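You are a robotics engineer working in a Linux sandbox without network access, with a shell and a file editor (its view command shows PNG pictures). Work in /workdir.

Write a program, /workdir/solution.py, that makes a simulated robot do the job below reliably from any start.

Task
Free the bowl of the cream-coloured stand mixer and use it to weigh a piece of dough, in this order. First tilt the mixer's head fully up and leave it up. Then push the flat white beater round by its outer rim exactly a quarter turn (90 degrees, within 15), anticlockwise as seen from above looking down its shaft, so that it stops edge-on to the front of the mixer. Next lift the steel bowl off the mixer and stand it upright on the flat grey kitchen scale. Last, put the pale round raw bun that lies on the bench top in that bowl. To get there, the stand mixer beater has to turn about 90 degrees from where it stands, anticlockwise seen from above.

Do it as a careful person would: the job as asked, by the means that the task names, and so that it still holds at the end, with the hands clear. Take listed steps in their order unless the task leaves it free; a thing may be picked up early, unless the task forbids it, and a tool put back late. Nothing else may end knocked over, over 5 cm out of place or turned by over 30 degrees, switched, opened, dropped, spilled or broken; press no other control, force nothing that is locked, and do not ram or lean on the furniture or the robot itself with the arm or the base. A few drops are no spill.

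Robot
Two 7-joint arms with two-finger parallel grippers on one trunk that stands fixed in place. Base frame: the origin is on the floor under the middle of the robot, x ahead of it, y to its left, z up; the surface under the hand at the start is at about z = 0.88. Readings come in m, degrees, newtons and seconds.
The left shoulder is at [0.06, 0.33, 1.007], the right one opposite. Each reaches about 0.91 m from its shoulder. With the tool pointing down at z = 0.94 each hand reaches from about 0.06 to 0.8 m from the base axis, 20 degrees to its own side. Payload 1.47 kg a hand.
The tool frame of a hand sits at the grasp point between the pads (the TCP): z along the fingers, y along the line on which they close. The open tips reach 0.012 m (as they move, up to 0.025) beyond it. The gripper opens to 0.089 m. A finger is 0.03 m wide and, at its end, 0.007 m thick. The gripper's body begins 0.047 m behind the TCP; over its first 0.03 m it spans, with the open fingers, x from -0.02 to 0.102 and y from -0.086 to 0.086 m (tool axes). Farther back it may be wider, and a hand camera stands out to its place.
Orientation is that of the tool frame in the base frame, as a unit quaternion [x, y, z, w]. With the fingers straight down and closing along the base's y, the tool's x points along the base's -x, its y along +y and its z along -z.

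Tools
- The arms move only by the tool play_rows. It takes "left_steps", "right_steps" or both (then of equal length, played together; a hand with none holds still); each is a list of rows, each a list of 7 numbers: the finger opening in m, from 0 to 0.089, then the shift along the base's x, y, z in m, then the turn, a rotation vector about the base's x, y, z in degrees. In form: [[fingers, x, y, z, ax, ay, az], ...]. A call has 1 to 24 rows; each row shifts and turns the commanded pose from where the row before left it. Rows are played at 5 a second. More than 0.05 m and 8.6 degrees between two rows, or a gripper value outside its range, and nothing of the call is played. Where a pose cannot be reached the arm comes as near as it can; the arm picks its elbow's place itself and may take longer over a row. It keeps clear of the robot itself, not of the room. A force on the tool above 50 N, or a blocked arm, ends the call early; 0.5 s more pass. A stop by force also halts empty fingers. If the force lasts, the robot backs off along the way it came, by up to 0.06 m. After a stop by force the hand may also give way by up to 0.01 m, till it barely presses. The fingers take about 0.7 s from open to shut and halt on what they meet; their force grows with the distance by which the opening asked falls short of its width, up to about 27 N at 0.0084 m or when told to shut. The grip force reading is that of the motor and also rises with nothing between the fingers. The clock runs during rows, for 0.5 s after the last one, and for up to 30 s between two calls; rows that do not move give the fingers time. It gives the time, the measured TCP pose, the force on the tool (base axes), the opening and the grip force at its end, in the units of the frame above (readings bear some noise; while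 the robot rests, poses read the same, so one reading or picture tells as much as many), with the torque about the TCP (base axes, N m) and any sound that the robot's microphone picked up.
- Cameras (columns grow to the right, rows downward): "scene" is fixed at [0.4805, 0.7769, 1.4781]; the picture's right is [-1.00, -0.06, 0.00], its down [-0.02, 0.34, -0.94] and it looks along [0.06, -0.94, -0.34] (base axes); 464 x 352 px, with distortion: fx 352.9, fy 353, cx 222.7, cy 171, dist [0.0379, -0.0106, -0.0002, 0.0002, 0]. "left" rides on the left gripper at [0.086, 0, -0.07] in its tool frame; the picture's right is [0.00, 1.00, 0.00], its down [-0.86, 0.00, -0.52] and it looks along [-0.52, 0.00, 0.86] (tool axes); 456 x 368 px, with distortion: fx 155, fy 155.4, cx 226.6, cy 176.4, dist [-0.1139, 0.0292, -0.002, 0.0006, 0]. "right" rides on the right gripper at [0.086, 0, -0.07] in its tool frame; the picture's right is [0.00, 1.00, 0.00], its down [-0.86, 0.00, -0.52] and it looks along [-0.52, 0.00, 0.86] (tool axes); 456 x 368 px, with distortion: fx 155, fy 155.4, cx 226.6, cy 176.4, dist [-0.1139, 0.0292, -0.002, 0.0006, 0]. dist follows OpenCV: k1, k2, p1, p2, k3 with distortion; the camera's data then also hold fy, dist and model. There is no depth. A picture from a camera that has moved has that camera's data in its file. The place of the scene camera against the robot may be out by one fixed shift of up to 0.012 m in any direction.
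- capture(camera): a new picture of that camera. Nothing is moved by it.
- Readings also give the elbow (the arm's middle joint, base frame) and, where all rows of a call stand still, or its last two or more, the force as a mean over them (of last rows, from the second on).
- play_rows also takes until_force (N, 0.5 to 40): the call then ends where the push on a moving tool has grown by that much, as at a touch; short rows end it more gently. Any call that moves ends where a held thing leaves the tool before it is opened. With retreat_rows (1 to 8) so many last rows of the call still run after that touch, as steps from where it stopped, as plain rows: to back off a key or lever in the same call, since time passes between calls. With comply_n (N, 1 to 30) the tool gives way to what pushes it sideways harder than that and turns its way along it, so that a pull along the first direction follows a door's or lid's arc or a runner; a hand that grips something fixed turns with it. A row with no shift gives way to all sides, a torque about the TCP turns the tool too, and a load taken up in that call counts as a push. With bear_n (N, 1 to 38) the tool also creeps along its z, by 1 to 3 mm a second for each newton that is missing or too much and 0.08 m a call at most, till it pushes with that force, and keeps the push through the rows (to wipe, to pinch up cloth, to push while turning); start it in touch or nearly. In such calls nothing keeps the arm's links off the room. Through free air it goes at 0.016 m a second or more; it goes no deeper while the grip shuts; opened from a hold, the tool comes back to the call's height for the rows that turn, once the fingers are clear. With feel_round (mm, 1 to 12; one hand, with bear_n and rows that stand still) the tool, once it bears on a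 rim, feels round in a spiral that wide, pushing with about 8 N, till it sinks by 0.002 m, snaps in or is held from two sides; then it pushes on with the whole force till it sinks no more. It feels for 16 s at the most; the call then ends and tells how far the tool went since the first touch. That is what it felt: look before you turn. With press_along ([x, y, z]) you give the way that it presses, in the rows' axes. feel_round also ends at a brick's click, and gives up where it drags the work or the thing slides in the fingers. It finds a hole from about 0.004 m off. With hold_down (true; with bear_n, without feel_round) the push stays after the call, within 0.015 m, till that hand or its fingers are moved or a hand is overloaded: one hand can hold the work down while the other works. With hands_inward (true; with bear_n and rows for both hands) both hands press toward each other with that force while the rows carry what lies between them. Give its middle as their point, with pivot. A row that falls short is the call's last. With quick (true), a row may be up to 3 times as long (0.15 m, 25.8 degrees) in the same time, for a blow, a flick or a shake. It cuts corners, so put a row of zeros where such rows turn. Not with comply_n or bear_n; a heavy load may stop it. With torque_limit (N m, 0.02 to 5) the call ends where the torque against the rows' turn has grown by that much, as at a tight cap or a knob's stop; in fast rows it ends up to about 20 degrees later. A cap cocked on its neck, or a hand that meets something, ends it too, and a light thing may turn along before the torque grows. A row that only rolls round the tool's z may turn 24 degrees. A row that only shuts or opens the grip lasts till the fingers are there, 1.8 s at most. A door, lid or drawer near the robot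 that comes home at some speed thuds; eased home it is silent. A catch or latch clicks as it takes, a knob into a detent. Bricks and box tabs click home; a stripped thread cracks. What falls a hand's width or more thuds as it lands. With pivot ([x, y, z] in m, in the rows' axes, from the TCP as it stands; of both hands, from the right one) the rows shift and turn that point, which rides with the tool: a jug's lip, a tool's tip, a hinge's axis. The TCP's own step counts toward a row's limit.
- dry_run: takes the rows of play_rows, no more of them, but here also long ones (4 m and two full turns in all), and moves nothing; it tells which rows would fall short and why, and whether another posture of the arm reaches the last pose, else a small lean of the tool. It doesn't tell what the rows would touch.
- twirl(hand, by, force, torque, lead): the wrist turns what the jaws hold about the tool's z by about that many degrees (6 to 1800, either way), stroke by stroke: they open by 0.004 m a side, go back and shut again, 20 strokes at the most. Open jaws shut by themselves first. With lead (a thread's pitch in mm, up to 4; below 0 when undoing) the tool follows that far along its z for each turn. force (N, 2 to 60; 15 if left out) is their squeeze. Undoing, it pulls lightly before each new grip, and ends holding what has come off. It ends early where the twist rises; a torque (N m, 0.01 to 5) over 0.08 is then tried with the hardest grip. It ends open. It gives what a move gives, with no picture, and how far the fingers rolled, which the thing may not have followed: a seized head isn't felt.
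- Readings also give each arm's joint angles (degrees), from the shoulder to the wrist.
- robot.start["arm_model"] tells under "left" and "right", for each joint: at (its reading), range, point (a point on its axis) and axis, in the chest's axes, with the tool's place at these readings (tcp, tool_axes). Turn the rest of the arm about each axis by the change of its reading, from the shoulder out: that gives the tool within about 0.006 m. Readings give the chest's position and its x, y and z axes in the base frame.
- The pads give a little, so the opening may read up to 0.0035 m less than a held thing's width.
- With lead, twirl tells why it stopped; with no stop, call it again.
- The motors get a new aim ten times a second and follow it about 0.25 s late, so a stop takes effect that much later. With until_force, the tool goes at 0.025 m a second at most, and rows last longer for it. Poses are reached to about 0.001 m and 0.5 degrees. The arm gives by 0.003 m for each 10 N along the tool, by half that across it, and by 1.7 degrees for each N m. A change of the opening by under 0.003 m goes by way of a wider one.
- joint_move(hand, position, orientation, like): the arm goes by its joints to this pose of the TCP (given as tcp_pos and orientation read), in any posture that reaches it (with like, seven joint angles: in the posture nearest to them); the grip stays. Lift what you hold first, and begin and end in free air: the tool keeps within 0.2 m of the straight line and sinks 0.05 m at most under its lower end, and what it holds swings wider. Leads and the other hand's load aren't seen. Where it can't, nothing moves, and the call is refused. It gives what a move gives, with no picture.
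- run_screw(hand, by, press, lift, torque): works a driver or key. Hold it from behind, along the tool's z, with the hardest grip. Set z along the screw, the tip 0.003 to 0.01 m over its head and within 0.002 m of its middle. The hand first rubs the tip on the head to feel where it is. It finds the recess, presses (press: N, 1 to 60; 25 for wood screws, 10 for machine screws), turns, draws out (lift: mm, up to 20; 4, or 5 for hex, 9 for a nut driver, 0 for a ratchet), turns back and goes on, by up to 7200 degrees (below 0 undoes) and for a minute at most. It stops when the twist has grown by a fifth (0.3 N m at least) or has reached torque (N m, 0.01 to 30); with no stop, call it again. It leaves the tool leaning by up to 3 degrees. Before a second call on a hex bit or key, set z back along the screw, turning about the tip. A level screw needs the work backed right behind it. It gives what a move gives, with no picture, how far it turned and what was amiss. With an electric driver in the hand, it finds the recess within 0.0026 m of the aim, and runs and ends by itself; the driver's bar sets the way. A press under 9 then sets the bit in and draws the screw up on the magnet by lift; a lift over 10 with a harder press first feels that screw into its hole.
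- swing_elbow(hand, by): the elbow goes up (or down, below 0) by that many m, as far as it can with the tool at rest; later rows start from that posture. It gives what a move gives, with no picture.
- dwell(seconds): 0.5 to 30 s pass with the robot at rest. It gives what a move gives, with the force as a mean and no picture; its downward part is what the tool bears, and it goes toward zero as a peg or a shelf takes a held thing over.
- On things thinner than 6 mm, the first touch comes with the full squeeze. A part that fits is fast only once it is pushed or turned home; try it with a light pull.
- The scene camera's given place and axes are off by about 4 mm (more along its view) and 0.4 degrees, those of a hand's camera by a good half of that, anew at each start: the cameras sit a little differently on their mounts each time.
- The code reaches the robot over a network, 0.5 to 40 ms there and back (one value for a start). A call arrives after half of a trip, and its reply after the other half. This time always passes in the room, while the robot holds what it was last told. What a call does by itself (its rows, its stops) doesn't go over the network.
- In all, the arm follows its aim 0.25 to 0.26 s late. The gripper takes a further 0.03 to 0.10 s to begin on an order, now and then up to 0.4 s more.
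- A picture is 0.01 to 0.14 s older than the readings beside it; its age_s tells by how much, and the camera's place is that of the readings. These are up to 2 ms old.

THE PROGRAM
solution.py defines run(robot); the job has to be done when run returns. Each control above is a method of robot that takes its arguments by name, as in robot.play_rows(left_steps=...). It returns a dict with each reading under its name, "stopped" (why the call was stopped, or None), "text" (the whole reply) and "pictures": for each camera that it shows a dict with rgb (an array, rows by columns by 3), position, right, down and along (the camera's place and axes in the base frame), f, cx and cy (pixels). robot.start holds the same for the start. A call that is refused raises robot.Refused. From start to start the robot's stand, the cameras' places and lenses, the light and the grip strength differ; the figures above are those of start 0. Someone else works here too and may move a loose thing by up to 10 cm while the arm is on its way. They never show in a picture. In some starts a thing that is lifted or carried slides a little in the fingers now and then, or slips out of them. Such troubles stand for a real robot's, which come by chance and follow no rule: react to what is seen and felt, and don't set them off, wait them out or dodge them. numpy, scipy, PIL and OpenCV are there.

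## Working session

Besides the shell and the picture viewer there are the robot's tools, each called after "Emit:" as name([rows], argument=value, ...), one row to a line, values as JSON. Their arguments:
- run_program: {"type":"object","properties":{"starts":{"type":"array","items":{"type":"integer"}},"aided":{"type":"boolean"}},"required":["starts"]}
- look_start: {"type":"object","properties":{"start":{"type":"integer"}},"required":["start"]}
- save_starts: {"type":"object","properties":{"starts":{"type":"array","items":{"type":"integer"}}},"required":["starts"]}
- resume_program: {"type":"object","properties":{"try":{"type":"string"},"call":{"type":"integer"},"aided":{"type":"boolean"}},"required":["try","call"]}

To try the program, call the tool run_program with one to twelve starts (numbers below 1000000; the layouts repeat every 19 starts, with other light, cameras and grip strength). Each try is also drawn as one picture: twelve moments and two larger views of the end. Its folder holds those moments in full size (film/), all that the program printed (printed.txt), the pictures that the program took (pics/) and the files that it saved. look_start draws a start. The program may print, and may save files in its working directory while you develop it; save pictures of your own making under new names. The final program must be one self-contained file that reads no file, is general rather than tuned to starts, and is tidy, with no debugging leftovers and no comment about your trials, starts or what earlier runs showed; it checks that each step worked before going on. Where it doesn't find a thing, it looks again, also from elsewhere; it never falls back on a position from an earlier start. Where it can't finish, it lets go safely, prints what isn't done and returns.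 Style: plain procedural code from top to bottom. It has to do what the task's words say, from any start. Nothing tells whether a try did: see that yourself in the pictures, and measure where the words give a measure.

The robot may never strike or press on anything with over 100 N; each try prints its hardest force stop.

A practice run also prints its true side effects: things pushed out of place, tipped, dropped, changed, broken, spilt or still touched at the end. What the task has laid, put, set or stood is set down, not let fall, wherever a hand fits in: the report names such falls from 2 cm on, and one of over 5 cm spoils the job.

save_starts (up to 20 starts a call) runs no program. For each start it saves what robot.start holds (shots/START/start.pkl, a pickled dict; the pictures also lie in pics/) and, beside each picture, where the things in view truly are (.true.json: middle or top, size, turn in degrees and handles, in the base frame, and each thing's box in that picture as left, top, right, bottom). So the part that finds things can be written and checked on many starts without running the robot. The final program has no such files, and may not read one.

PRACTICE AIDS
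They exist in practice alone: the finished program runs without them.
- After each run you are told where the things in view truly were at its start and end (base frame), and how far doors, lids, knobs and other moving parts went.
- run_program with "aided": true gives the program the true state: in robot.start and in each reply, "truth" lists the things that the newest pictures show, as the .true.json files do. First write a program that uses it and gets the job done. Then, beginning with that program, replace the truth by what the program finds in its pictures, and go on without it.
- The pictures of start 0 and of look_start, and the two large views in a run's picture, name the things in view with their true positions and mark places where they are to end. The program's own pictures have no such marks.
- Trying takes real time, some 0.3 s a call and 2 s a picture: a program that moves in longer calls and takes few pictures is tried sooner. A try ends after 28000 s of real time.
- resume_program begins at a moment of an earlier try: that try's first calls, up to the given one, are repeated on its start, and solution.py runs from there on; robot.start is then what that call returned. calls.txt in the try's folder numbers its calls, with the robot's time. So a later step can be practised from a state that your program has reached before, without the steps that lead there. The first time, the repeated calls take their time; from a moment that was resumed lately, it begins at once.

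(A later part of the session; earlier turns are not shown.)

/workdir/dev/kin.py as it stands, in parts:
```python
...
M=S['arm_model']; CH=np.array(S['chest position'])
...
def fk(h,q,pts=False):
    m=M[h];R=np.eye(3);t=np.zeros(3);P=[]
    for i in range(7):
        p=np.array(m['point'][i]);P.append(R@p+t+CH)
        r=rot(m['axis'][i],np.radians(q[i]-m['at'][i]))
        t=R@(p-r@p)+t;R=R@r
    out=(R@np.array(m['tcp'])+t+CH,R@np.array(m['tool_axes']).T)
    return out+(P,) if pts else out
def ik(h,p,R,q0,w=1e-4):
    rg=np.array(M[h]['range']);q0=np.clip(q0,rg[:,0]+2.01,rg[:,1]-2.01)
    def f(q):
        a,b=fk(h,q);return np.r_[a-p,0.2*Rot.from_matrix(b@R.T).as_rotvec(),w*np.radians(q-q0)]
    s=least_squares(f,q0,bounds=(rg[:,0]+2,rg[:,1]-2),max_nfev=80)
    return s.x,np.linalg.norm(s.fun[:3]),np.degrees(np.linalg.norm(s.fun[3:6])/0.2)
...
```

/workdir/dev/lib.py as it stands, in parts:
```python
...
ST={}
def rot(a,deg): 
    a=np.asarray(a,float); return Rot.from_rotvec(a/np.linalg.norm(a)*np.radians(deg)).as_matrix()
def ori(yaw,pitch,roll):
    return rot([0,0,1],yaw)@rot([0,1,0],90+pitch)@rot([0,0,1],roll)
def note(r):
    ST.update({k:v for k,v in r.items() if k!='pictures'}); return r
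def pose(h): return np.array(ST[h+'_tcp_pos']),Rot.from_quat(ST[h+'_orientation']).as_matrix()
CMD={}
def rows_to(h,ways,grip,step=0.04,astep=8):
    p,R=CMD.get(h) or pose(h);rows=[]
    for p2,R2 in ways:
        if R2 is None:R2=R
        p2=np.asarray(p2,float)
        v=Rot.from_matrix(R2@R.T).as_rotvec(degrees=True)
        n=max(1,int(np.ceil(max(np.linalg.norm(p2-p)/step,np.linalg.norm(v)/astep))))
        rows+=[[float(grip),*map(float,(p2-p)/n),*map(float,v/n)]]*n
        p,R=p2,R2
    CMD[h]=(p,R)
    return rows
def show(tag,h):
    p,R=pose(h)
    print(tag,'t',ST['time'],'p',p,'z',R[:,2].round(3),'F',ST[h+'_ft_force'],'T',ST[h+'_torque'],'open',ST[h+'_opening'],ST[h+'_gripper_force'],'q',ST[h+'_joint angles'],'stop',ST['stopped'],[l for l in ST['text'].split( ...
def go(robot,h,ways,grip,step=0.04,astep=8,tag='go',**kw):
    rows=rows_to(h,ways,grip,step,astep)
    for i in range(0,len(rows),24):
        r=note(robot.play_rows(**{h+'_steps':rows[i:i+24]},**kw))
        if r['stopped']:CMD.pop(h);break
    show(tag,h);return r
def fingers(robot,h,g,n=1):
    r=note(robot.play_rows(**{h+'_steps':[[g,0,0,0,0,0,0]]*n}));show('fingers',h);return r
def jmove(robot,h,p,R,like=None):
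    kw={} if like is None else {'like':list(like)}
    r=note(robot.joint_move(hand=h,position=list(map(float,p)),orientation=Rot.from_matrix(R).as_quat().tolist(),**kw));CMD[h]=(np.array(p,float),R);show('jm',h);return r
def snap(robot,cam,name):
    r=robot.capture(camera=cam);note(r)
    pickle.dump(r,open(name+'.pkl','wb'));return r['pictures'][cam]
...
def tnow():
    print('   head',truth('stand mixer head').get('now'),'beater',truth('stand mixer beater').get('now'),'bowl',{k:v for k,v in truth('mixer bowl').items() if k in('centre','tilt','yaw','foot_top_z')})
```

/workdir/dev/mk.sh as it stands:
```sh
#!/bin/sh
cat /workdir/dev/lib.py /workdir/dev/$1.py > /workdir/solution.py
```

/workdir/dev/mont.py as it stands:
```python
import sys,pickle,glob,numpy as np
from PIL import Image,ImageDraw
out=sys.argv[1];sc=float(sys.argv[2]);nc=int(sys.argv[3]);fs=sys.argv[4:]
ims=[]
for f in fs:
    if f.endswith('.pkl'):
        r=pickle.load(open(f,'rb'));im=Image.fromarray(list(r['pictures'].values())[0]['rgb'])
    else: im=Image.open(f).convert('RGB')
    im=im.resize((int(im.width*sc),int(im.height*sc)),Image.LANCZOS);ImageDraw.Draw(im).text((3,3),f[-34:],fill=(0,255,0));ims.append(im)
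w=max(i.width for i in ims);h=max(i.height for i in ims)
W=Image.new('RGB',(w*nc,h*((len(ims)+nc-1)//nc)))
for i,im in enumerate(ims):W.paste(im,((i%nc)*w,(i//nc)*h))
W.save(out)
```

View /workdir/m.png

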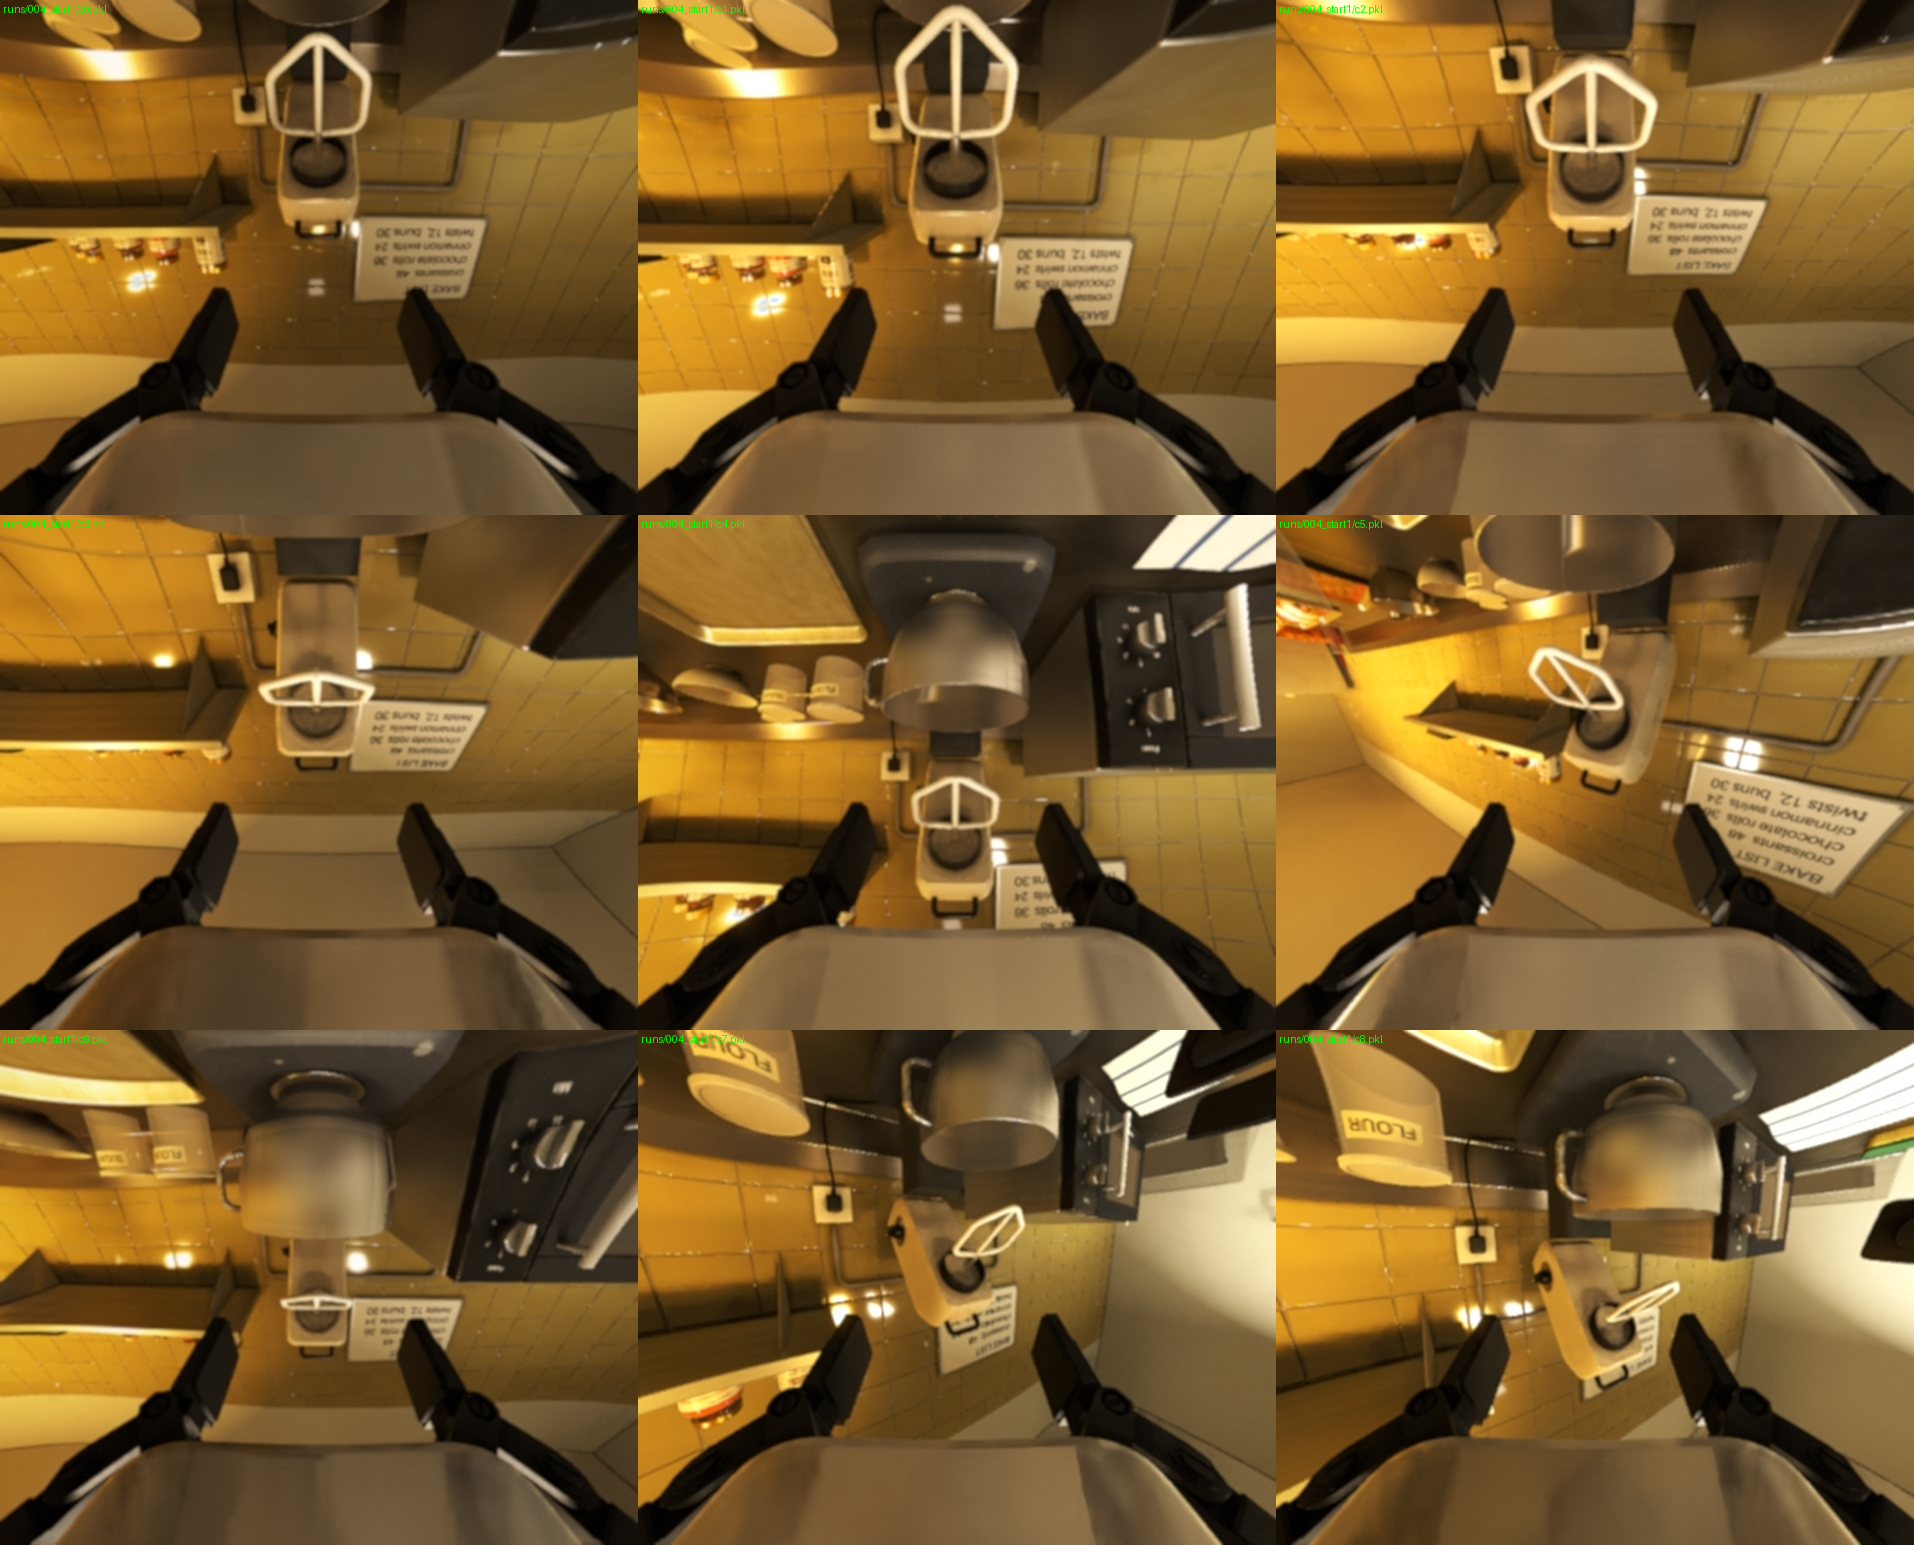

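```bash
cd /workdir; cat > dev/cam.py <<'E'
import numpy as np,cv2,pickle,json
from PIL import Image,ImageDraw
from lib import rot,ori
def load(f):
    if f.endswith('.pkl'): return list(pickle.load(open(f,'rb'))['pictures'].values())[0]
    d=json.load(open(f[:-4]+'.json'));d={k:(np.array(v) if isinstance(v,list) else v) for k,v in d.items()};d['rgb']=np.array(Image.open(f).convert('RGB'));return d
def project(c,P):
    P=np.asarray(P,float);d=P-c['position'];z=d@c['along'];x=d@c['right']/z;y=d@c['down']/z
    k1,k2,p1,p2,k3=c['dist'];r2=x*x+y*y;k=1+k1*r2+k2*r2**2+k3*r2**3
    u=c['f']*(x*k+2*p1*x*y+p2*(r2+2*x*x))+c['cx'];v=c['fy']*(y*k+p1*(r2+2*y*y)+2*p2*x*y)+c['cy']
    return np.stack([np.where(z>0,u,-1e3),v],-1)
def rect(c,o,a,b,ra,rb,res=.0005,grid=.01):
    A=np.arange(*ra,res);B=np.arange(*rb,res)
    P=np.array(o)+A[None,:,None]*np.array(a)+B[:,None,None]*np.array(b)
    uv=project(c,P).astype(np.float32);im=cv2.remap(c['rgb'],uv[...,0],uv[...,1],cv2.INTER_CUBIC).copy()
    if grid:
        for x in np.arange(np.ceil(ra[0]/grid-1e-6),ra[1]/grid):
            for y in np.arange(np.ceil(rb[0]/grid-1e-6),rb[1]/grid):
                cv2.circle(im,(int(round((x*grid-ra[0])/res)),int(round((y*grid-rb[0])/res))),2 if (x%5==0 and y%5==0) else 1,(255,0,0) if (x==0 or y==0) else (0,255,255),-1)
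    return im
E
cd dev; python3 - <<'E'
from cam import *
R=rot([0,1,0],49.6);piv=np.array([1.005,.14,1.112]);o=piv+R@(np.array([.8,.14,1.068])-piv)
d='../runs/004_start1/'
ims=[rect(load(d+f'c{i}.pkl'),o,[0,-1,0],R@[0,0,-1],(-.08,.08),(-.06,.14),res=.0003) for i in (0,1,2)]
a=np.hstack(ims)
ims=[rect(load(d+'c6.pkl'),[.8,.14,.92],[0,-1,0],[0,0,-1],(-.16,.16),(-.2,.04),res=.0004),rect(load(d+'c8.pkl'),[.8,.14,.92],[0,-1,0],[0,0,-1],(-.16,.16),(-.2,.04),res=.0004)]
b=np.hstack(ims)
w=min(a.shape[1],b.shape[1])
Image.fromarray(np.vstack([a[:,:w],b[:,:w]])).save('../m.png')
E
```

```text
(no output)
```

View /workdir/m.png

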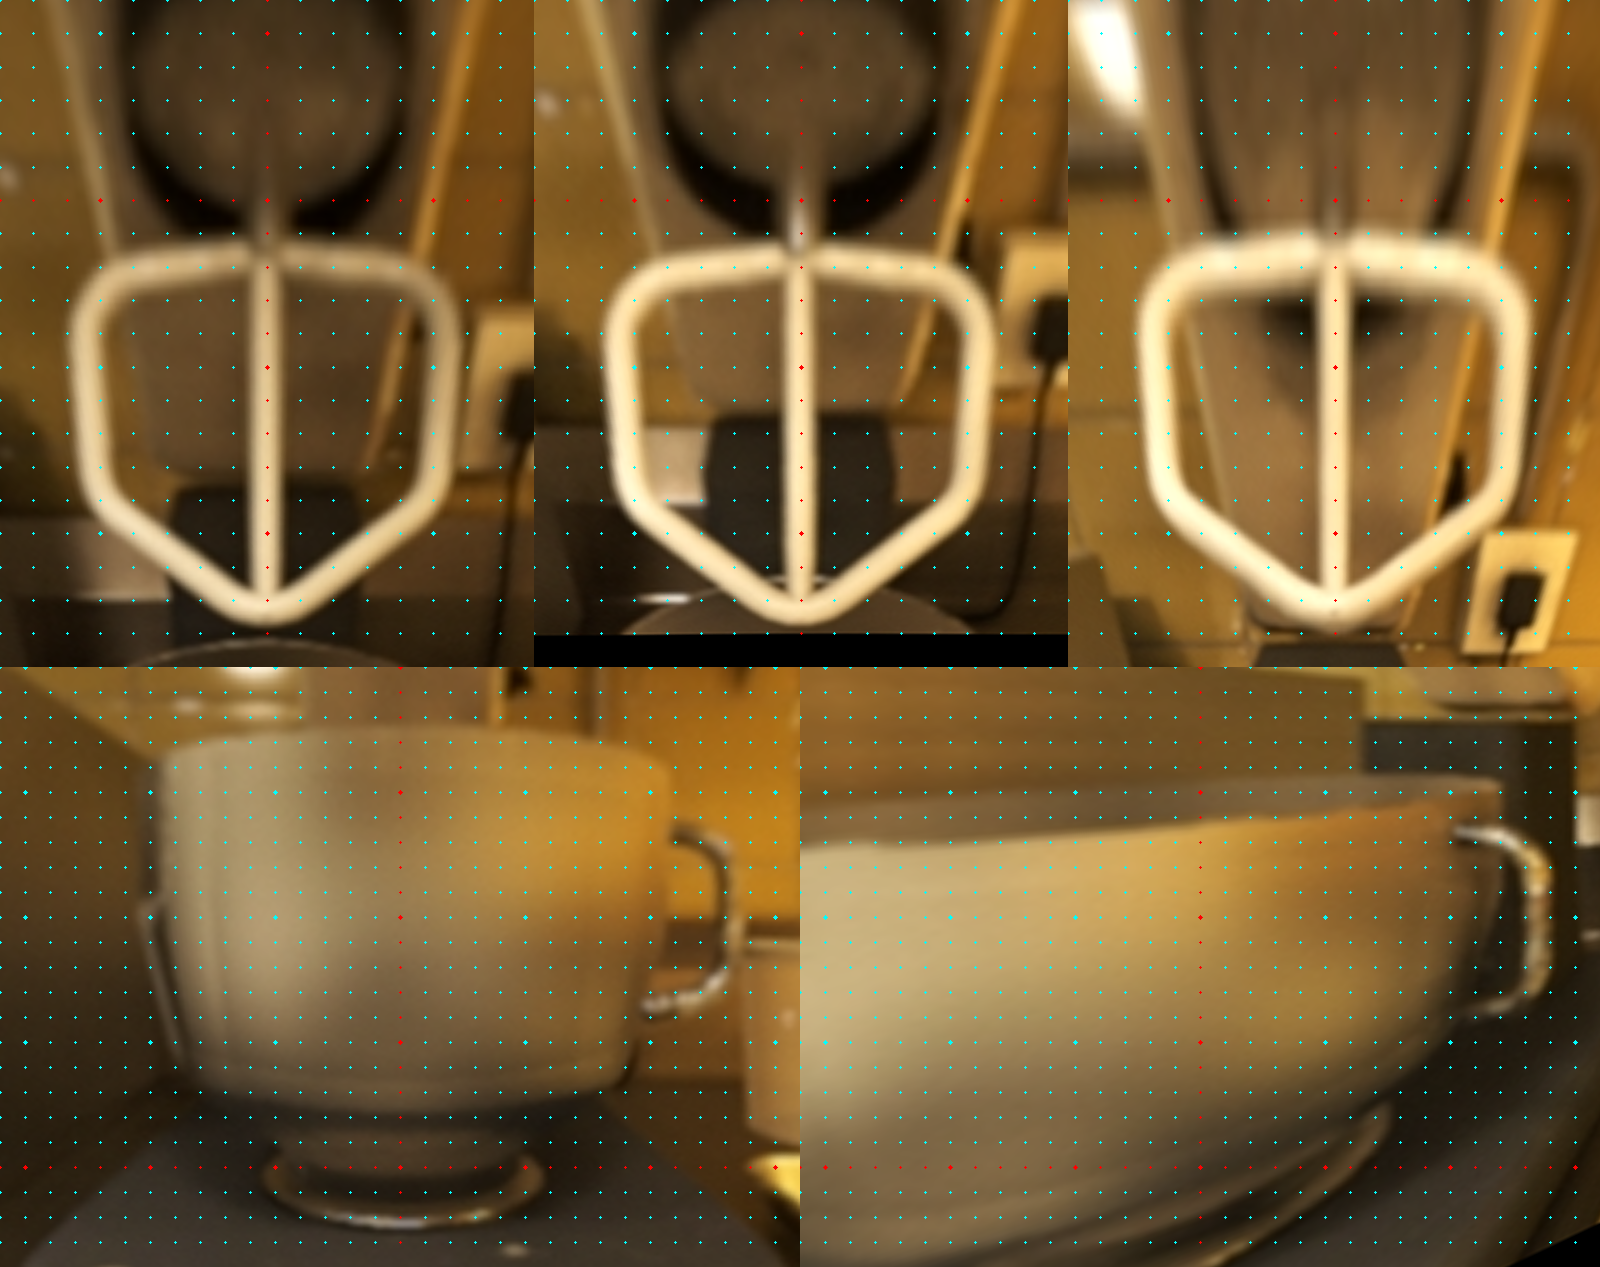

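```bash
cd /workdir; python3 - <<'E'
s=open('dev/lib.py').read()
s=s.replace("    p,R=CMD.get(h) or pose(h);rows=[]","    p,R=CMD.get(h) or pose(h);rows=[]\n    pm,Rm=pose(h)\n    if np.linalg.norm(p-pm)>.008 or Rot.from_matrix(R@Rm.T).magnitude()>.05:p,R=pm,Rm;print('resync')")
s=s.replace("    rows=rows_to(h,ways,grip,step,astep)\n","    rows=rows_to(h,ways,grip,step,astep)+[[grip,0,0,0,0,0,0]]*kw.pop('rest',1)\n")
s=s.replace("'q',ST[h+'_joint angles']","'q',np.round(ST[h+'_joint angles']).astype(int).tolist()")
s+='''
def unit(v): return np.asarray(v,float)/np.linalg.norm(v)
'''
open('dev/lib.py','w').write(s)
E
cat > dev/e4.py <<'E'
def run(robot):
    note(robot.start)
    Rh=rot([0,1,0],49.6);piv=np.array([1.005,.14,1.112]);o=piv+Rh@(np.array([.8,.14,1.068])-piv)
    a=Rh@[0,0,1];f=Rh@[-1,0,0];l=np.array([0,1.,0])
    u=ori(-6,-15,0)[:,2]
    def P(phi):
        c,s=np.cos(np.radians(phi)),np.sin(np.radians(phi))
        w=c*l+s*f;n=-s*l+c*f;m=unit(n-(n@u)*u)
        C=o-.088*a+.052*w
        y=-m;R=np.c_[np.cross(y,u),y,u]
        return C-m*.0115-u*.005,R
    p,R=P(-15);print(R)
    go(robot,'left',[([.62,.17,1.3],ori(0,-10,-90)),(p-.08*u,R)],0)
    go(robot,'left',[(p,R)],0,step=.015);snap(robot,'left','d0');tnow()
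    for phi in range(0,91,15):
        go(robot,'left',[P(phi-7.5),P(phi)],0,step=.01,tag=f'phi{phi}',rest=3);tnow()
        if phi in(0,45,90):snap(robot,'scene',f'd1_{phi}');tnow()
    snap(robot,'left','d2')
    p,R=P(90)
    go(robot,'left',[(p+[0,.02,0],R),(p+[-.1,.02,0],R)],0,step=.02);tnow()
    go(robot,'left',[([.62,.14,1.3],ori(0,0,0))],.089);snap(robot,'left','d3');tnow()
    go(robot,'left',[([.62,.14,1.2],ori(0,0,0))],.089);snap(robot,'left','d4');tnow()
    go(robot,'left',[([.62,.24,1.22],ori(0,45,0))],.04);snap(robot,'left','d5');tnow()
    R=ori(0,45,0);g=np.array([.8,.14+.098,1.071-.02])
    go(robot,'left',[(g+[-.02,0,.08],R)],.04);snap(robot,'left','d6')
    go(robot,'left',[(g,R)],.04,step=.015);snap(robot,'scene','d7')
    fingers(robot,'left',0);fingers(robot,'left',0,4);tnow()
    for dz in (.005,.01,.02,.03):
        go(robot,'left',[(g+[0,0,dz],R)],0,step=.005,rest=4);tnow()
    snap(robot,'scene','d8');tnow()
E
dev/mk.sh e4
```

```text
(no output)
```

Emit:
resume_program(try="runs/003_start1", call=32, aided=true)

```text
start 1: the program ran to its end; ended at 66 s after 34 calls; force stops 0; side effects: none; picture: runs/005_start1/film.png
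truly, at the start (base frame, m): stand mixer head middle [0.881, 0.14, 1.166], turned to -0.0 degrees (shut 0.0, open 50.0); stand mixer beater middle [0.8, 0.14, 1.011], turned to 0.0 degrees (shut 0.0, open 180.0); mixer bowl middle [0.8, 0.122, 0.996], turned -90.0 degrees; kitchen scale pan top [0.508, 0.01, 0.898], turned -90.0 degrees; raw bun middle [0.5, -0.2, 0.904]; kitchen scale tare button middle [0.404, -0.045, 0.899], slid to -0.0 (shut 0.0, open 0.002)
truly, at the end (base frame, m): stand mixer head middle [0.966, 0.14, 1.241], turned to 49.7 degrees (shut 0.0, open 50.0); stand mixer beater middle [0.796, 0.14, 1.203], turned to 98.9 degrees (shut 0.0, open 180.0); mixer bowl middle [0.8, 0.122, 0.996], turned -90.0 degrees; kitchen scale pan top [0.508, 0.01, 0.898], turned -90.0 degrees; raw bun middle [0.5, -0.2, 0.904]; microwave power dial middle [0.745, 0.392, 1.074], turned to 180.0 degrees (shut 0.0, open 180.0); microwave timer dial middle [0.745, 0.392, 0.977], turned to 0.0 degrees (shut 0.0, open 300.0); stand mixer middle [0.87, 0.14, 0.992], turned -90.0 degrees; microwave door middle [0.773, 0.621, 1.021], turned to 0.0 degrees (shut 0.0, open 100.0); tea towel middle [0.561, 0.51, 0.881], its own corners [[0.377, 0.649, 0.881], [0.375, 0.386, 0.881], [0.737, 0.377, 0.881], [0.74, 0.64, 0.881]], 100% lying open; kitchen scale middle [0.49, 0.01, 0.889], turned -90.0 degrees; kitchen scale tare button middle [0.404, -0.045, 0.899], slid to -0.0 (shut 0.0, open 0.002)
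truly, parts that move: stand mixer head turns from 0 (shut) to 50 (open) degrees: -0 at the start, -0 to 49.7 on the way, 49.7 at the end; stand mixer beater turns from 0 (shut) to 180 (open) degrees: 0 at the start, 0 to 98.9 on the way, 98.9 at the end; kitchen scale tare button slides from 0 (shut) to 2 (open) mm: -0 at the start, -0 to -0 on the way, -0 at the end; stand mixer speed dial turns from 0 (shut) to 120 (open) degrees: 0 at the start, 0 to 0 on the way, 0 at the end; microwave power dial turns from 0 (shut) to 180 (open) degrees: 180 at the start, 180 to 180 on the way, 180 at the end; microwave timer dial turns from 0 (shut) to 300 (open) degrees: 0 at the start, 0 to 0 on the way, 0 at the end; microwave door turns from 0 (shut) to 100 (open) degrees: 0 at the start, 0 to 0 on the way, 0 at the end
, 22, -122, 118, -136, 17, -24] stop None []
   head 49.7 beater 98.9 bowl {'centre': [0.8, 0.122, 0.996], 'yaw': -90.0, 'tilt': 0, 'foot_top_z': [0.92, 1.071]}
go t 53.6 p [0.6212 0.2411 1.2198] z [ 0.704 -0.001 -0.71 ] F [-0.3, 0.3, -0.2] T [0.01, -0.02, -0.01] open 0.04 0.0 q [49, 40, -94, 55, -119, -76, -17] stop None []
   head 49.7 beater 98.9 bowl {'centre': [0.8, 0.122, 0.996], 'yaw': -90.0, 'tilt': 0, 'foot_top_z': [0.92, 1.071]}
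go t 54.6 p [0.6773 0.2396 1.1889] z [ 0.707  0.004 -0.707] F [0.4, 0.0, -0.3] T [0.01, 0.03, 0.0] open 0.04 0.1 q [26, 50, -90, 28, -105, -80, -7] stop None []
resync
go t 56.0 p [0.7077 0.2405 1.1509] z [ 0.711  0.004 -0.704] F [-0.4, -0.2, 0.0] T [0.02, 0.04, 0.0] open 0.04 0.1 q [22, 55, -93, 24, -98, -78, -6] stop None []
fingers t 57.2 p [0.7077 0.2405 1.1509] z [ 0.711  0.004 -0.704] F [-0.9, -0.1, 0.0] T [0.02, 0.0, -0.01] open 0.0001 18.9 q [22, 55, -93, 24, -99, -78, -6] stop None []
fingers t 58.5 p [0.7077 0.2405 1.1509] z [ 0.711  0.004 -0.704] F [0.3, -1.3, -0.2] T [-0.02, -0.02, -0.01] open 0.0001 19.0 q [22, 55, -93, 24, -99, -78, -6] stop None []
   head 49.7 beater 98.9 bowl {'centre': [0.8, 0.122, 0.996], 'yaw': -90.0, 'tilt': 0, 'foot_top_z': [0.92, 1.071]}
resync
go t 61.2 p [0.7226 0.2402 1.1304] z [ 0.714 -0.009 -0.7  ] F [-0.3, -0.5, 0.7] T [0.02, 0.01, 0.0] open 0.0001 18.4 q [26, 59, -100, 33, -91, -77, -11] stop None []
   head 49.7 beater 98.9 bowl {'centre': [0.8, 0.122, 0.996], 'yaw': -90.0, 'tilt': 0, 'foot_top_z': [0.92, 1.071]}
resync
go t 63.9 p [0.7317 0.2409 1.1188] z [ 0.715 -0.004 -0.699] F [0.4, -0.8, 1.2] T [-0.04, 0.02, 0.01] open 0.0001 18.9 q [22, 59, -96, 25, -93, -75, -7] stop None []
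   head 49.7 beater 98.9 bowl {'centre': [0.8, 0.122, 0.996], 'yaw': -90.0, 'tilt': 0, 'foot_top_z': [0.92, 1.071]}
resync
go t 64.8 p [0.734  0.2406 1.1149] z [ 0.715 -0.004 -0.699] F [-0.3, 0.4, 0.2] T [-0.03, -0.02, -0.04] open 0.0001 18.5 q [21, 59, -96, 25, -93, -74, -7] stop None []
   head 49.7 beater 98.9 bowl {'centre': [0.8, 0.122, 0.996], 'yaw': -90.0, 'tilt': 0, 'foot_top_z': [0.92, 1.071]}
resync
go t 65.8 p [0.7367 0.2404 1.111 ] z [ 0.715 -0.007 -0.699] F [0.6, -0.5, -0.2] T [0.0, 0.01, 0.0] open 0.0001 19.0 q [21, 60, -95, 25, -93, -74, -7] stop None []
   head 49.7 beater 98.9 bowl {'centre': [0.8, 0.122, 0.996], 'yaw': -90.0, 'tilt': 0, 'foot_top_z': [0.92, 1.071]}
   head 49.7 beater 98.9 bowl {'centre': [0.8, 0.122, 0.996], 'yaw': -90.0, 'tilt': 0, 'foot_top_z': [0.92, 1.071]}
```

```bash
cd /workdir; d=$(ls -d runs/* | tail -1); echo $d; head -c 4500 $d/printed.txt; python3 dev/mont.py m.png 1.05 4 $d/d*.pkl
```

```text
runs/005_start1
[[-0.1571  0.2292  0.9606]
 [-0.9658 -0.2387 -0.101 ]
 [ 0.2062 -0.9437  0.2588]]
go t 33.1 p [0.7007 0.1957 1.138 ] z [ 0.96  -0.105  0.258] F [-0.5, 0.5, 0.3] T [-0.01, -0.01, -0.01] open 0.0001 18.7 q [134, -10, -118, 123, -172, 54, 86] stop None []
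go t 35.1 p [0.7784 0.189  1.161 ] z [ 0.96  -0.105  0.258] F [-1.0, -0.2, 0.3] T [-0.01, 0.03, 0.02] open 0.0001 18.9 q [144, -28, -123, 103, -175, 47, 73] stop None []
   head 49.6 beater 0.0 bowl {'centre': [0.8, 0.122, 0.996], 'yaw': -90.0, 'tilt': 0, 'foot_top_z': [0.92, 1.071]}
phi0 t 37.1 p [0.7706 0.1938 1.1709] z [ 0.961 -0.1    0.258] F [0.0, -0.3, -0.1] T [-0.01, 0.03, 0.01] open 0.0001 19.4 q [145, -24, -126, 104, -173, 46, 60] stop None []
   head 49.6 beater 11.7 bowl {'centre': [0.8, 0.122, 0.996], 'yaw': -90.0, 'tilt': 0, 'foot_top_z': [0.92, 1.071]}
   head 49.6 beater 11.7 bowl {'centre': [0.8, 0.122, 0.996], 'yaw': -90.0, 'tilt': 0, 'foot_top_z': [0.92, 1.071]}
phi15 t 39.0 p [0.7619 0.1946 1.1814] z [ 0.96  -0.103  0.262] F [0.4, -0.5, -0.4] T [0.0, 0.03, -0.04] open 0.0001 18.7 q [146, -20, -128, 105, -173, 45, 47] stop None []
   head 49.7 beater 26.2 bowl {'centre': [0.8, 0.122, 0.996], 'yaw': -90.0, 'tilt': 0, 'foot_top_z': [0.92, 1.071]}
phi30 t 40.6 p [0.7531 0.192  1.192 ] z [ 0.961 -0.106  0.255] F [0.1, 0.4, 0.4] T [-0.01, 0.01, 0.02] open 0.0001 18.4 q [149, -16, -132, 106, -171, 43, 34] stop None []
   head 49.7 beater 38.9 bowl {'centre': [0.8, 0.122, 0.996], 'yaw': -90.0, 'tilt': 0, 'foot_top_z': [0.92, 1.071]}
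phi45 t 42.1 p [0.7464 0.1862 1.202 ] z [ 0.961 -0.102  0.256] F [-0.5, 0.0, 0.4] T [0.04, -0.01, 0.02] open 0.0001 18.8 q [150, -14, -133, 106, -169, 42, 19] stop None []
   head 49.7 beater 53.0 bowl {'centre': [0.8, 0.122, 0.996], 'yaw': -90.0, 'tilt': 0, 'foot_top_z': [0.92, 1.071]}
   head 49.7 beater 53.0 bowl {'centre': [0.8, 0.122, 0.996], 'yaw': -90.0, 'tilt': 0, 'foot_top_z': [0.92, 1.071]}
phi60 t 43.7 p [0.7413 0.1767 1.2106] z [ 0.96  -0.104  0.259] F [0.6, -0.1, -0.2] T [-0.01, 0.01, -0.01] open 0.0001 18.4 q [151, -12, -133, 106, -168, 42, 4] stop None []
   head 49.7 beater 67.5 bowl {'centre': [0.8, 0.122, 0.996], 'yaw': -90.0, 'tilt': 0, 'foot_top_z': [0.92, 1.071]}
phi75 t 45.2 p [0.7377 0.1652 1.2175] z [ 0.96  -0.099  0.261] F [-0.6, 1.1, -0.1] T [-0.02, 0.01, -0.01] open 0.0001 18.7 q [152, -12, -133, 106, -165, 42, -11] stop None []
   head 49.7 beater 82.0 bowl {'centre': [0.8, 0.122, 0.996], 'yaw': -90.0, 'tilt': 0, 'foot_top_z': [0.92, 1.071]}
phi90 t 46.8 p [0.7348 0.1515 1.2225] z [ 0.96  -0.101  0.26 ] F [-0.6, -0.8, 0.0] T [0.0, -0.01, 0.01] open 0.0001 19.0 q [151, -12, -130, 105, -163, 42, -28] stop None []
   head 49.7 beater 98.9 bowl {'centre': [0.8, 0.122, 0.996], 'yaw': -90.0, 'tilt': 0, 'foot_top_z': [0.92, 1.071]}
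   head 49.7 beater 98.9 bowl {'centre': [0.8, 0.122, 0.996], 'yaw': -90.0, 'tilt': 0, 'foot_top_z': [0.92, 1.071]}
go t 48.8 p [0.636  0.1724 1.221 ] z [ 0.96  -0.101  0.26 ] F [0.5, 0.0, -0.2] T [0.02, -0.02, -0.03] open 0.0001 18.5 q [147, 16, -132, 125, -163, 39, -5] stop None []
   head 49.7 beater 98.9 bowl {'centre': [0.8, 0.122, 0.996], 'yaw': -90.0, 'tilt': 0, 'foot_top_z': [0.92, 1.071]}
go t 50.3 p [0.621  0.1398 1.2997] z [ 1.    -0.001  0.001] F [-0.4, 0.6, -0.2] T [0.01, 0.02, -0.03] open 0.0888 0.1 q [124, 28, -123, 104, -118, -2, -39] stop None []
   head 49.7 beater 98.9 bowl {'centre': [0.8, 0.122, 0.996], 'yaw': -90.0, 'tilt': 0, 'foot_top_z': [0.92, 1.071]}
go t 51.6 p [0.6206 0.1403 1.2012] z [1.    0.    0.001] F [0.1, -0.3, -0.7] T [-0.05, 0.02, 0.0] open 0.0888 0.2 q [136, 22, -122, 118, -136, 17, -24] stop None []
   head 49.7 beater 98.9 bowl {'centre': [0.8, 0.122, 0.996], 'yaw': -90.0, 'tilt': 0, 'foot_top_z': [0.92, 1.071]}
go t 53.6 p [0.6212 0.2411 1.2198] z [ 0.704 -0.001 -0.71 ] F [-0.3, 0.3, -0.2] T [0.01, -0.02, -0.01] open 0.04 0.0 q [49, 40, -94, 55, -119, -76, -17] stop None []
   head 49.7 beater 98.9 bowl {'centre': [0.8, 0.122, 0.996], 'yaw': -90.0, 'tilt': 0, 'foot_top_z': [0.92, 1.071]}
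go t 54.6 p [0.6773 0.2396 1.1889] z [ 0.707  0.004 -0.707] F [0.4, 0.0, -0.3] T [0.01, 0.03, 0.0] open 0.04 0.1 q [26, 50, -90, 28, -105, -80, -7] stop None []
resync
go t 56.0 p [0.7077 0.2405 1.1509] z [ 0.711  0.004 -0.704] F [-0.4, -0.2, 0.0] T [0.02, 0.04, 0.0] open 0.04 0.1 q [22, 55, -93, 24, -98, -78, -6] stop None []
fingers t 57.2 p [0.7077 0.2405 1.1509] z [ 0.711  0.004 -0.704] F [-0.9, -0.1, 0.0] T [0.02, 0.0, -0.01] open 0.0001 18.9 q [22, 55
```

View /workdir/m.png

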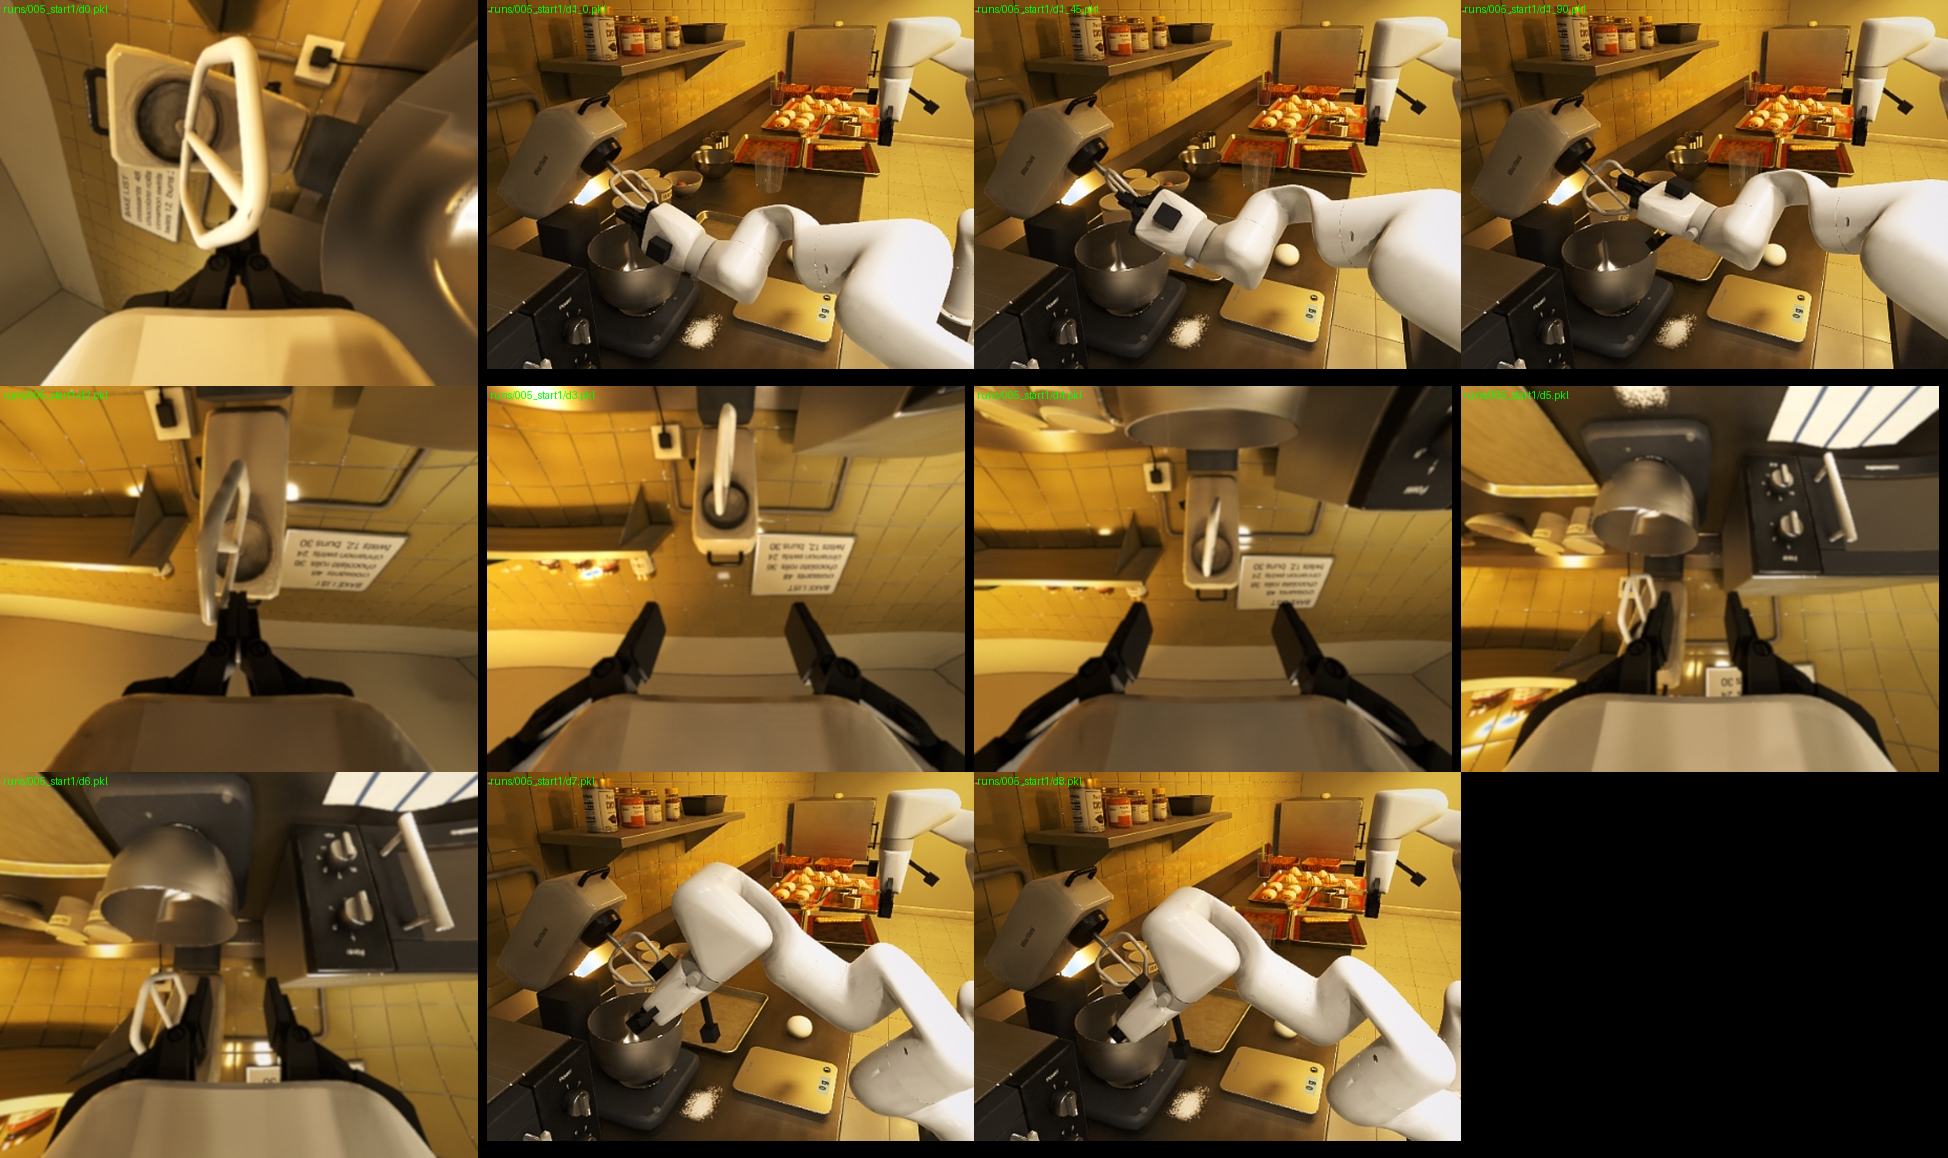

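```bash
cd /workdir/dev; cat > t2.py <<'E'
from kin import *
import sys
np.set_printoptions(precision=3,suppress=True,linewidth=160)
def many(h,p,R,n=8,seed=0):
    rs=np.random.RandomState(seed);q=np.array(M[h]['at']);out=[]
    for k in range(n):
        r=ik(h,np.array(p),R,q+rs.randn(7)*45*(k>0))
        if r[1]<.002 and r[2]<1: out.append(r[0])
    return out
if __name__=='__main__':
  for pitch in (30,45,60):
    for p in ([.8,.238,1.05],[.8,.238,1.13]):
        print(pitch,p)
        for q in many('left',p,ori(0,pitch,0),6): print('   ',q.round().astype(int).tolist(),'elbow',fk('left',q,1)[2][3],'wrist',fk('left',q,1)[2][5])
  for pitch in (20,35):
    for p in ([.8,.042,1.05],):
        print('R',pitch,p)
        for q in many('right',p,ori(0,pitch,0),8): print('   ',q.round().astype(int).tolist(),'elbow',fk('right',q,1)[2][3],'wrist',fk('right',q,1)[2][5])
E
python3 t2.py
```

```text
30 [0.8, 0.238, 1.05]
    [132, -60, -96, 93, -114, 46, -113] elbow [0.27  0.487 1.148] wrist [0.572 0.308 1.148]
    [132, -77, -82, 95, -125, 59, -120] elbow [0.287 0.507 1.081] wrist [0.567 0.304 1.14 ]
    [133, -82, -78, 96, -129, 64, -123] elbow [0.293 0.508 1.057] wrist [0.566 0.302 1.138]
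    [131, -67, -90, 94, -118, 51, -115] elbow [0.277 0.498 1.123] wrist [0.57  0.307 1.145]
    [133, -54, -101, 93, -110, 40, -110] elbow [0.264 0.474 1.17 ] wrist [0.573 0.309 1.151]
    [25, 27, -23, 100, -20, -5, -150] elbow [0.227 0.275 1.247] wrist [0.553 0.276 1.117]
30 [0.8, 0.238, 1.13]
    [134, -45, -103, 87, -93, 39, -120] elbow [0.248 0.448 1.206] wrist [0.567 0.304 1.22 ]
    [134, -68, -80, 88, -114, 60, -125] elbow [0.282 0.489 1.127] wrist [0.564 0.3   1.216]
    [133, -65, -82, 88, -112, 57, -124] elbow [0.278 0.486 1.136] wrist [0.565 0.301 1.216]
    [134, -68, -80, 88, -114, 60, -125] elbow [0.282 0.489 1.125] wrist [0.564 0.3   1.216]
    [133, -51, -96, 87, -99, 45, -121] elbow [0.256 0.464 1.187] wrist [0.567 0.303 1.22 ]
    [20, 21, -16, 94, -15, 6, -157] elbow [0.208 0.292 1.262] wrist [0.551 0.267 1.193]
45 [0.8, 0.238, 1.05]
    [139, -54, -101, 83, -85, 51, -131] elbow [0.276 0.452 1.171] wrist [0.591 0.296 1.19 ]
    [138, -71, -83, 83, -104, 67, -132] elbow [0.299 0.475 1.111] wrist [0.59  0.295 1.189]
    [138, -67, -86, 83, -100, 64, -131] elbow [0.294 0.473 1.123] wrist [0.59  0.295 1.189]
    [138, -67, -86, 83, -100, 64, -131] elbow [0.294 0.472 1.125] wrist [0.59  0.295 1.189]
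    [139, -51, -104, 83, -82, 49, -131] elbow [0.273 0.446 1.179] wrist [0.59  0.296 1.189]
    [15, 26, -9, 89, -6, 20, -166] elbow [0.232 0.293 1.247] wrist [0.573 0.256 1.172]
45 [0.8, 0.238, 1.13]
    [143, -45, -105, 74, -71, 54, -140] elbow [0.265 0.42  1.203] wrist [0.585 0.287 1.264]
    [142, -60, -85, 73, -92, 68, -138] elbow [0.291 0.445 1.156] wrist [0.586 0.289 1.265]
    [142, -51, -98, 74, -78, 58, -138] elbow [0.274 0.431 1.188] wrist [0.585 0.289 1.264]
    [143, -65, -79, 74, -98, 72, -138] elbow [0.299 0.449 1.139] wrist [0.586 0.289 1.265]
    [142, -54, -93, 74, -83, 61, -138] elbow [0.279 0.437 1.178] wrist [0.586 0.289 1.265]
    [16, 24, -10, 79, -4, 33, -169] elbow [0.224 0.294 1.253] wrist [0.573 0.252 1.252]
60 [0.8, 0.238, 1.05]
    [151, -55, -104, 64, -70, 69, -146] elbow [0.302 0.407 1.163] wrist [0.622 0.281 1.232]
    [150, -67, -85, 63, -89, 80, -144] elbow [0.318 0.419 1.125] wrist [0.623 0.283 1.233]
    [153, -51, -113, 65, -61, 64, -147] elbow [0.295 0.397 1.177] wrist [0.621 0.279 1.232]
    [150, -65, -89, 63, -85, 78, -144] elbow [0.315 0.418 1.133] wrist [0.623 0.283 1.233]
    [153, -50, -113, 65, -60, 64, -147] elbow [0.295 0.396 1.178] wrist [0.621 0.279 1.232]
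    [10, 34, -3, 68, -3, 48, -171] elbow [0.264 0.297 1.221] wrist [0.612 0.251 1.226]
60 [0.8, 0.238, 1.13]
    [162, -53, -105, 45, -67, 79, -154] elbow [0.307 0.358 1.171] wrist [0.618 0.272 1.31 ]
    [161, -58, -93, 44, -79, 84, -153] elbow [0.313 0.362 1.16 ] wrist [0.618 0.273 1.31 ]
    [161, -56, -97, 44, -74, 82, -153] elbow [0.311 0.361 1.164] wrist [0.618 0.272 1.31 ]
    [161, -63, -82, 44, -90, 89, -152] elbow [0.32  0.363 1.148] wrist [0.618 0.273 1.31 ]
    [164, -49, -117, 46, -56, 75, -156] elbow [0.301 0.353 1.181] wrist [0.617 0.269 1.309]
    [8, 38, 0, 49, -5, 64, -171] elbow [0.278 0.299 1.207] wrist [0.612 0.25  1.306]
R 20 [0.8, 0.042, 1.05]
    [57, 52, -48, 71, -34, 10, -105] elbow [ 0.23  -0.138  1.159] wrist [ 0.561 -0.031  1.116]
    [48, 47, -32, 68, -58, 16, -92] elbow [ 0.244 -0.166  1.174] wrist [ 0.567 -0.034  1.132]
    [58, 53, -49, 71, -32, 9, -106] elbow [ 0.229 -0.136  1.157] wrist [ 0.561 -0.031  1.114]
    [58, 53, -50, 71, -30, 9, -108] elbow [ 0.227 -0.134  1.156] wrist [ 0.56  -0.03   1.113]
    [39, 45, -16, 66, -73, 22, -87] elbow [ 0.257 -0.189  1.18 ] wrist [ 0.569 -0.034  1.138]
    [55, 50, -44, 70, -42, 11, -100] elbow [ 0.234 -0.146  1.164] wrist [ 0.564 -0.033  1.122]
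R 35 [0.8, 0.042, 1.05]
    [48, 50, -31, 60, -14, 28, -134] elbow [ 0.25  -0.162  1.163] wrist [ 0.568 -0.013  1.148]
    [47, 49, -31, 60, -14, 28, -134] elbow [ 0.25  -0.163  1.163] wrist [ 0.568 -0.013  1.148]
    [47, 49, -30, 60, -15, 28, -133] elbow [ 0.251 -0.164  1.163] wrist [ 0.568 -0.013  1.149]
    [47, 49, -29, 60, -15, 28, -133] elbow [ 0.251 -0.164  1.164] wrist [ 0.568 -0.013  1.149]
    [35, 47, -9, 58, -39, 32, -122] elbow [ 0.268 -0.193  1.17 ] wrist [ 0.574 -0.022  1.158]
    [43, 48, -23, 60, -23, 29, -129] elbow [ 0.256 -0.173  1.167] wrist [ 0.57  -0.017  1.152]
```

```bash
cd /workdir; sed -n 30,56p runs/005_start1/calls.txt | tr '\n' ';'; cat > dev/e5.py <<'E'
def run(robot):
    note(robot.start)
    jmove(robot,'left',[.55,.24,1.22],ori(0,45,0),[120,-55,-75,110,-85,70,-125])
    R=ori(0,45,0);g=np.array([.8,.14+.098,1.071-.02])
    go(robot,'left',[(g+[-.12,0,.1],R),(g+[-.02,0,.06],R)],.03);snap(robot,'left','d6')
    go(robot,'left',[(g,R)],.03,step=.015);snap(robot,'scene','d7')
    fingers(robot,'left',0);fingers(robot,'left',0,4);tnow()
    for dz in (.005,.01,.02,.03):
        go(robot,'left',[(g+[0,0,dz],R)],0,step=.005,rest=4);tnow()
    snap(robot,'scene','d8');tnow();snap(robot,'left','d9')
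E
dev/mk.sh e5
```

```text
30 28.8 s play_rows;31 30.4 s play_rows;32 30.4 s capture;33 33.1 s play_rows;34 35.1 s play_rows;35 35.1 s capture;36 37.1 s play_rows;37 37.1 s capture;38 39.0 s play_rows;39 40.6 s play_rows;40 42.1 s play_rows;41 42.1 s capture;42 43.7 s play_rows;43 45.2 s play_rows;44 46.8 s play_rows;45 46.8 s capture;46 46.8 s capture;47 48.8 s play_rows;48 50.3 s play_rows;49 50.3 s capture;50 51.6 s play_rows;51 51.7 s capture;52 53.6 s play_rows;53 53.7 s capture;54 54.6 s play_rows;55 54.7 s capture;56 56.0 s play_rows;
```

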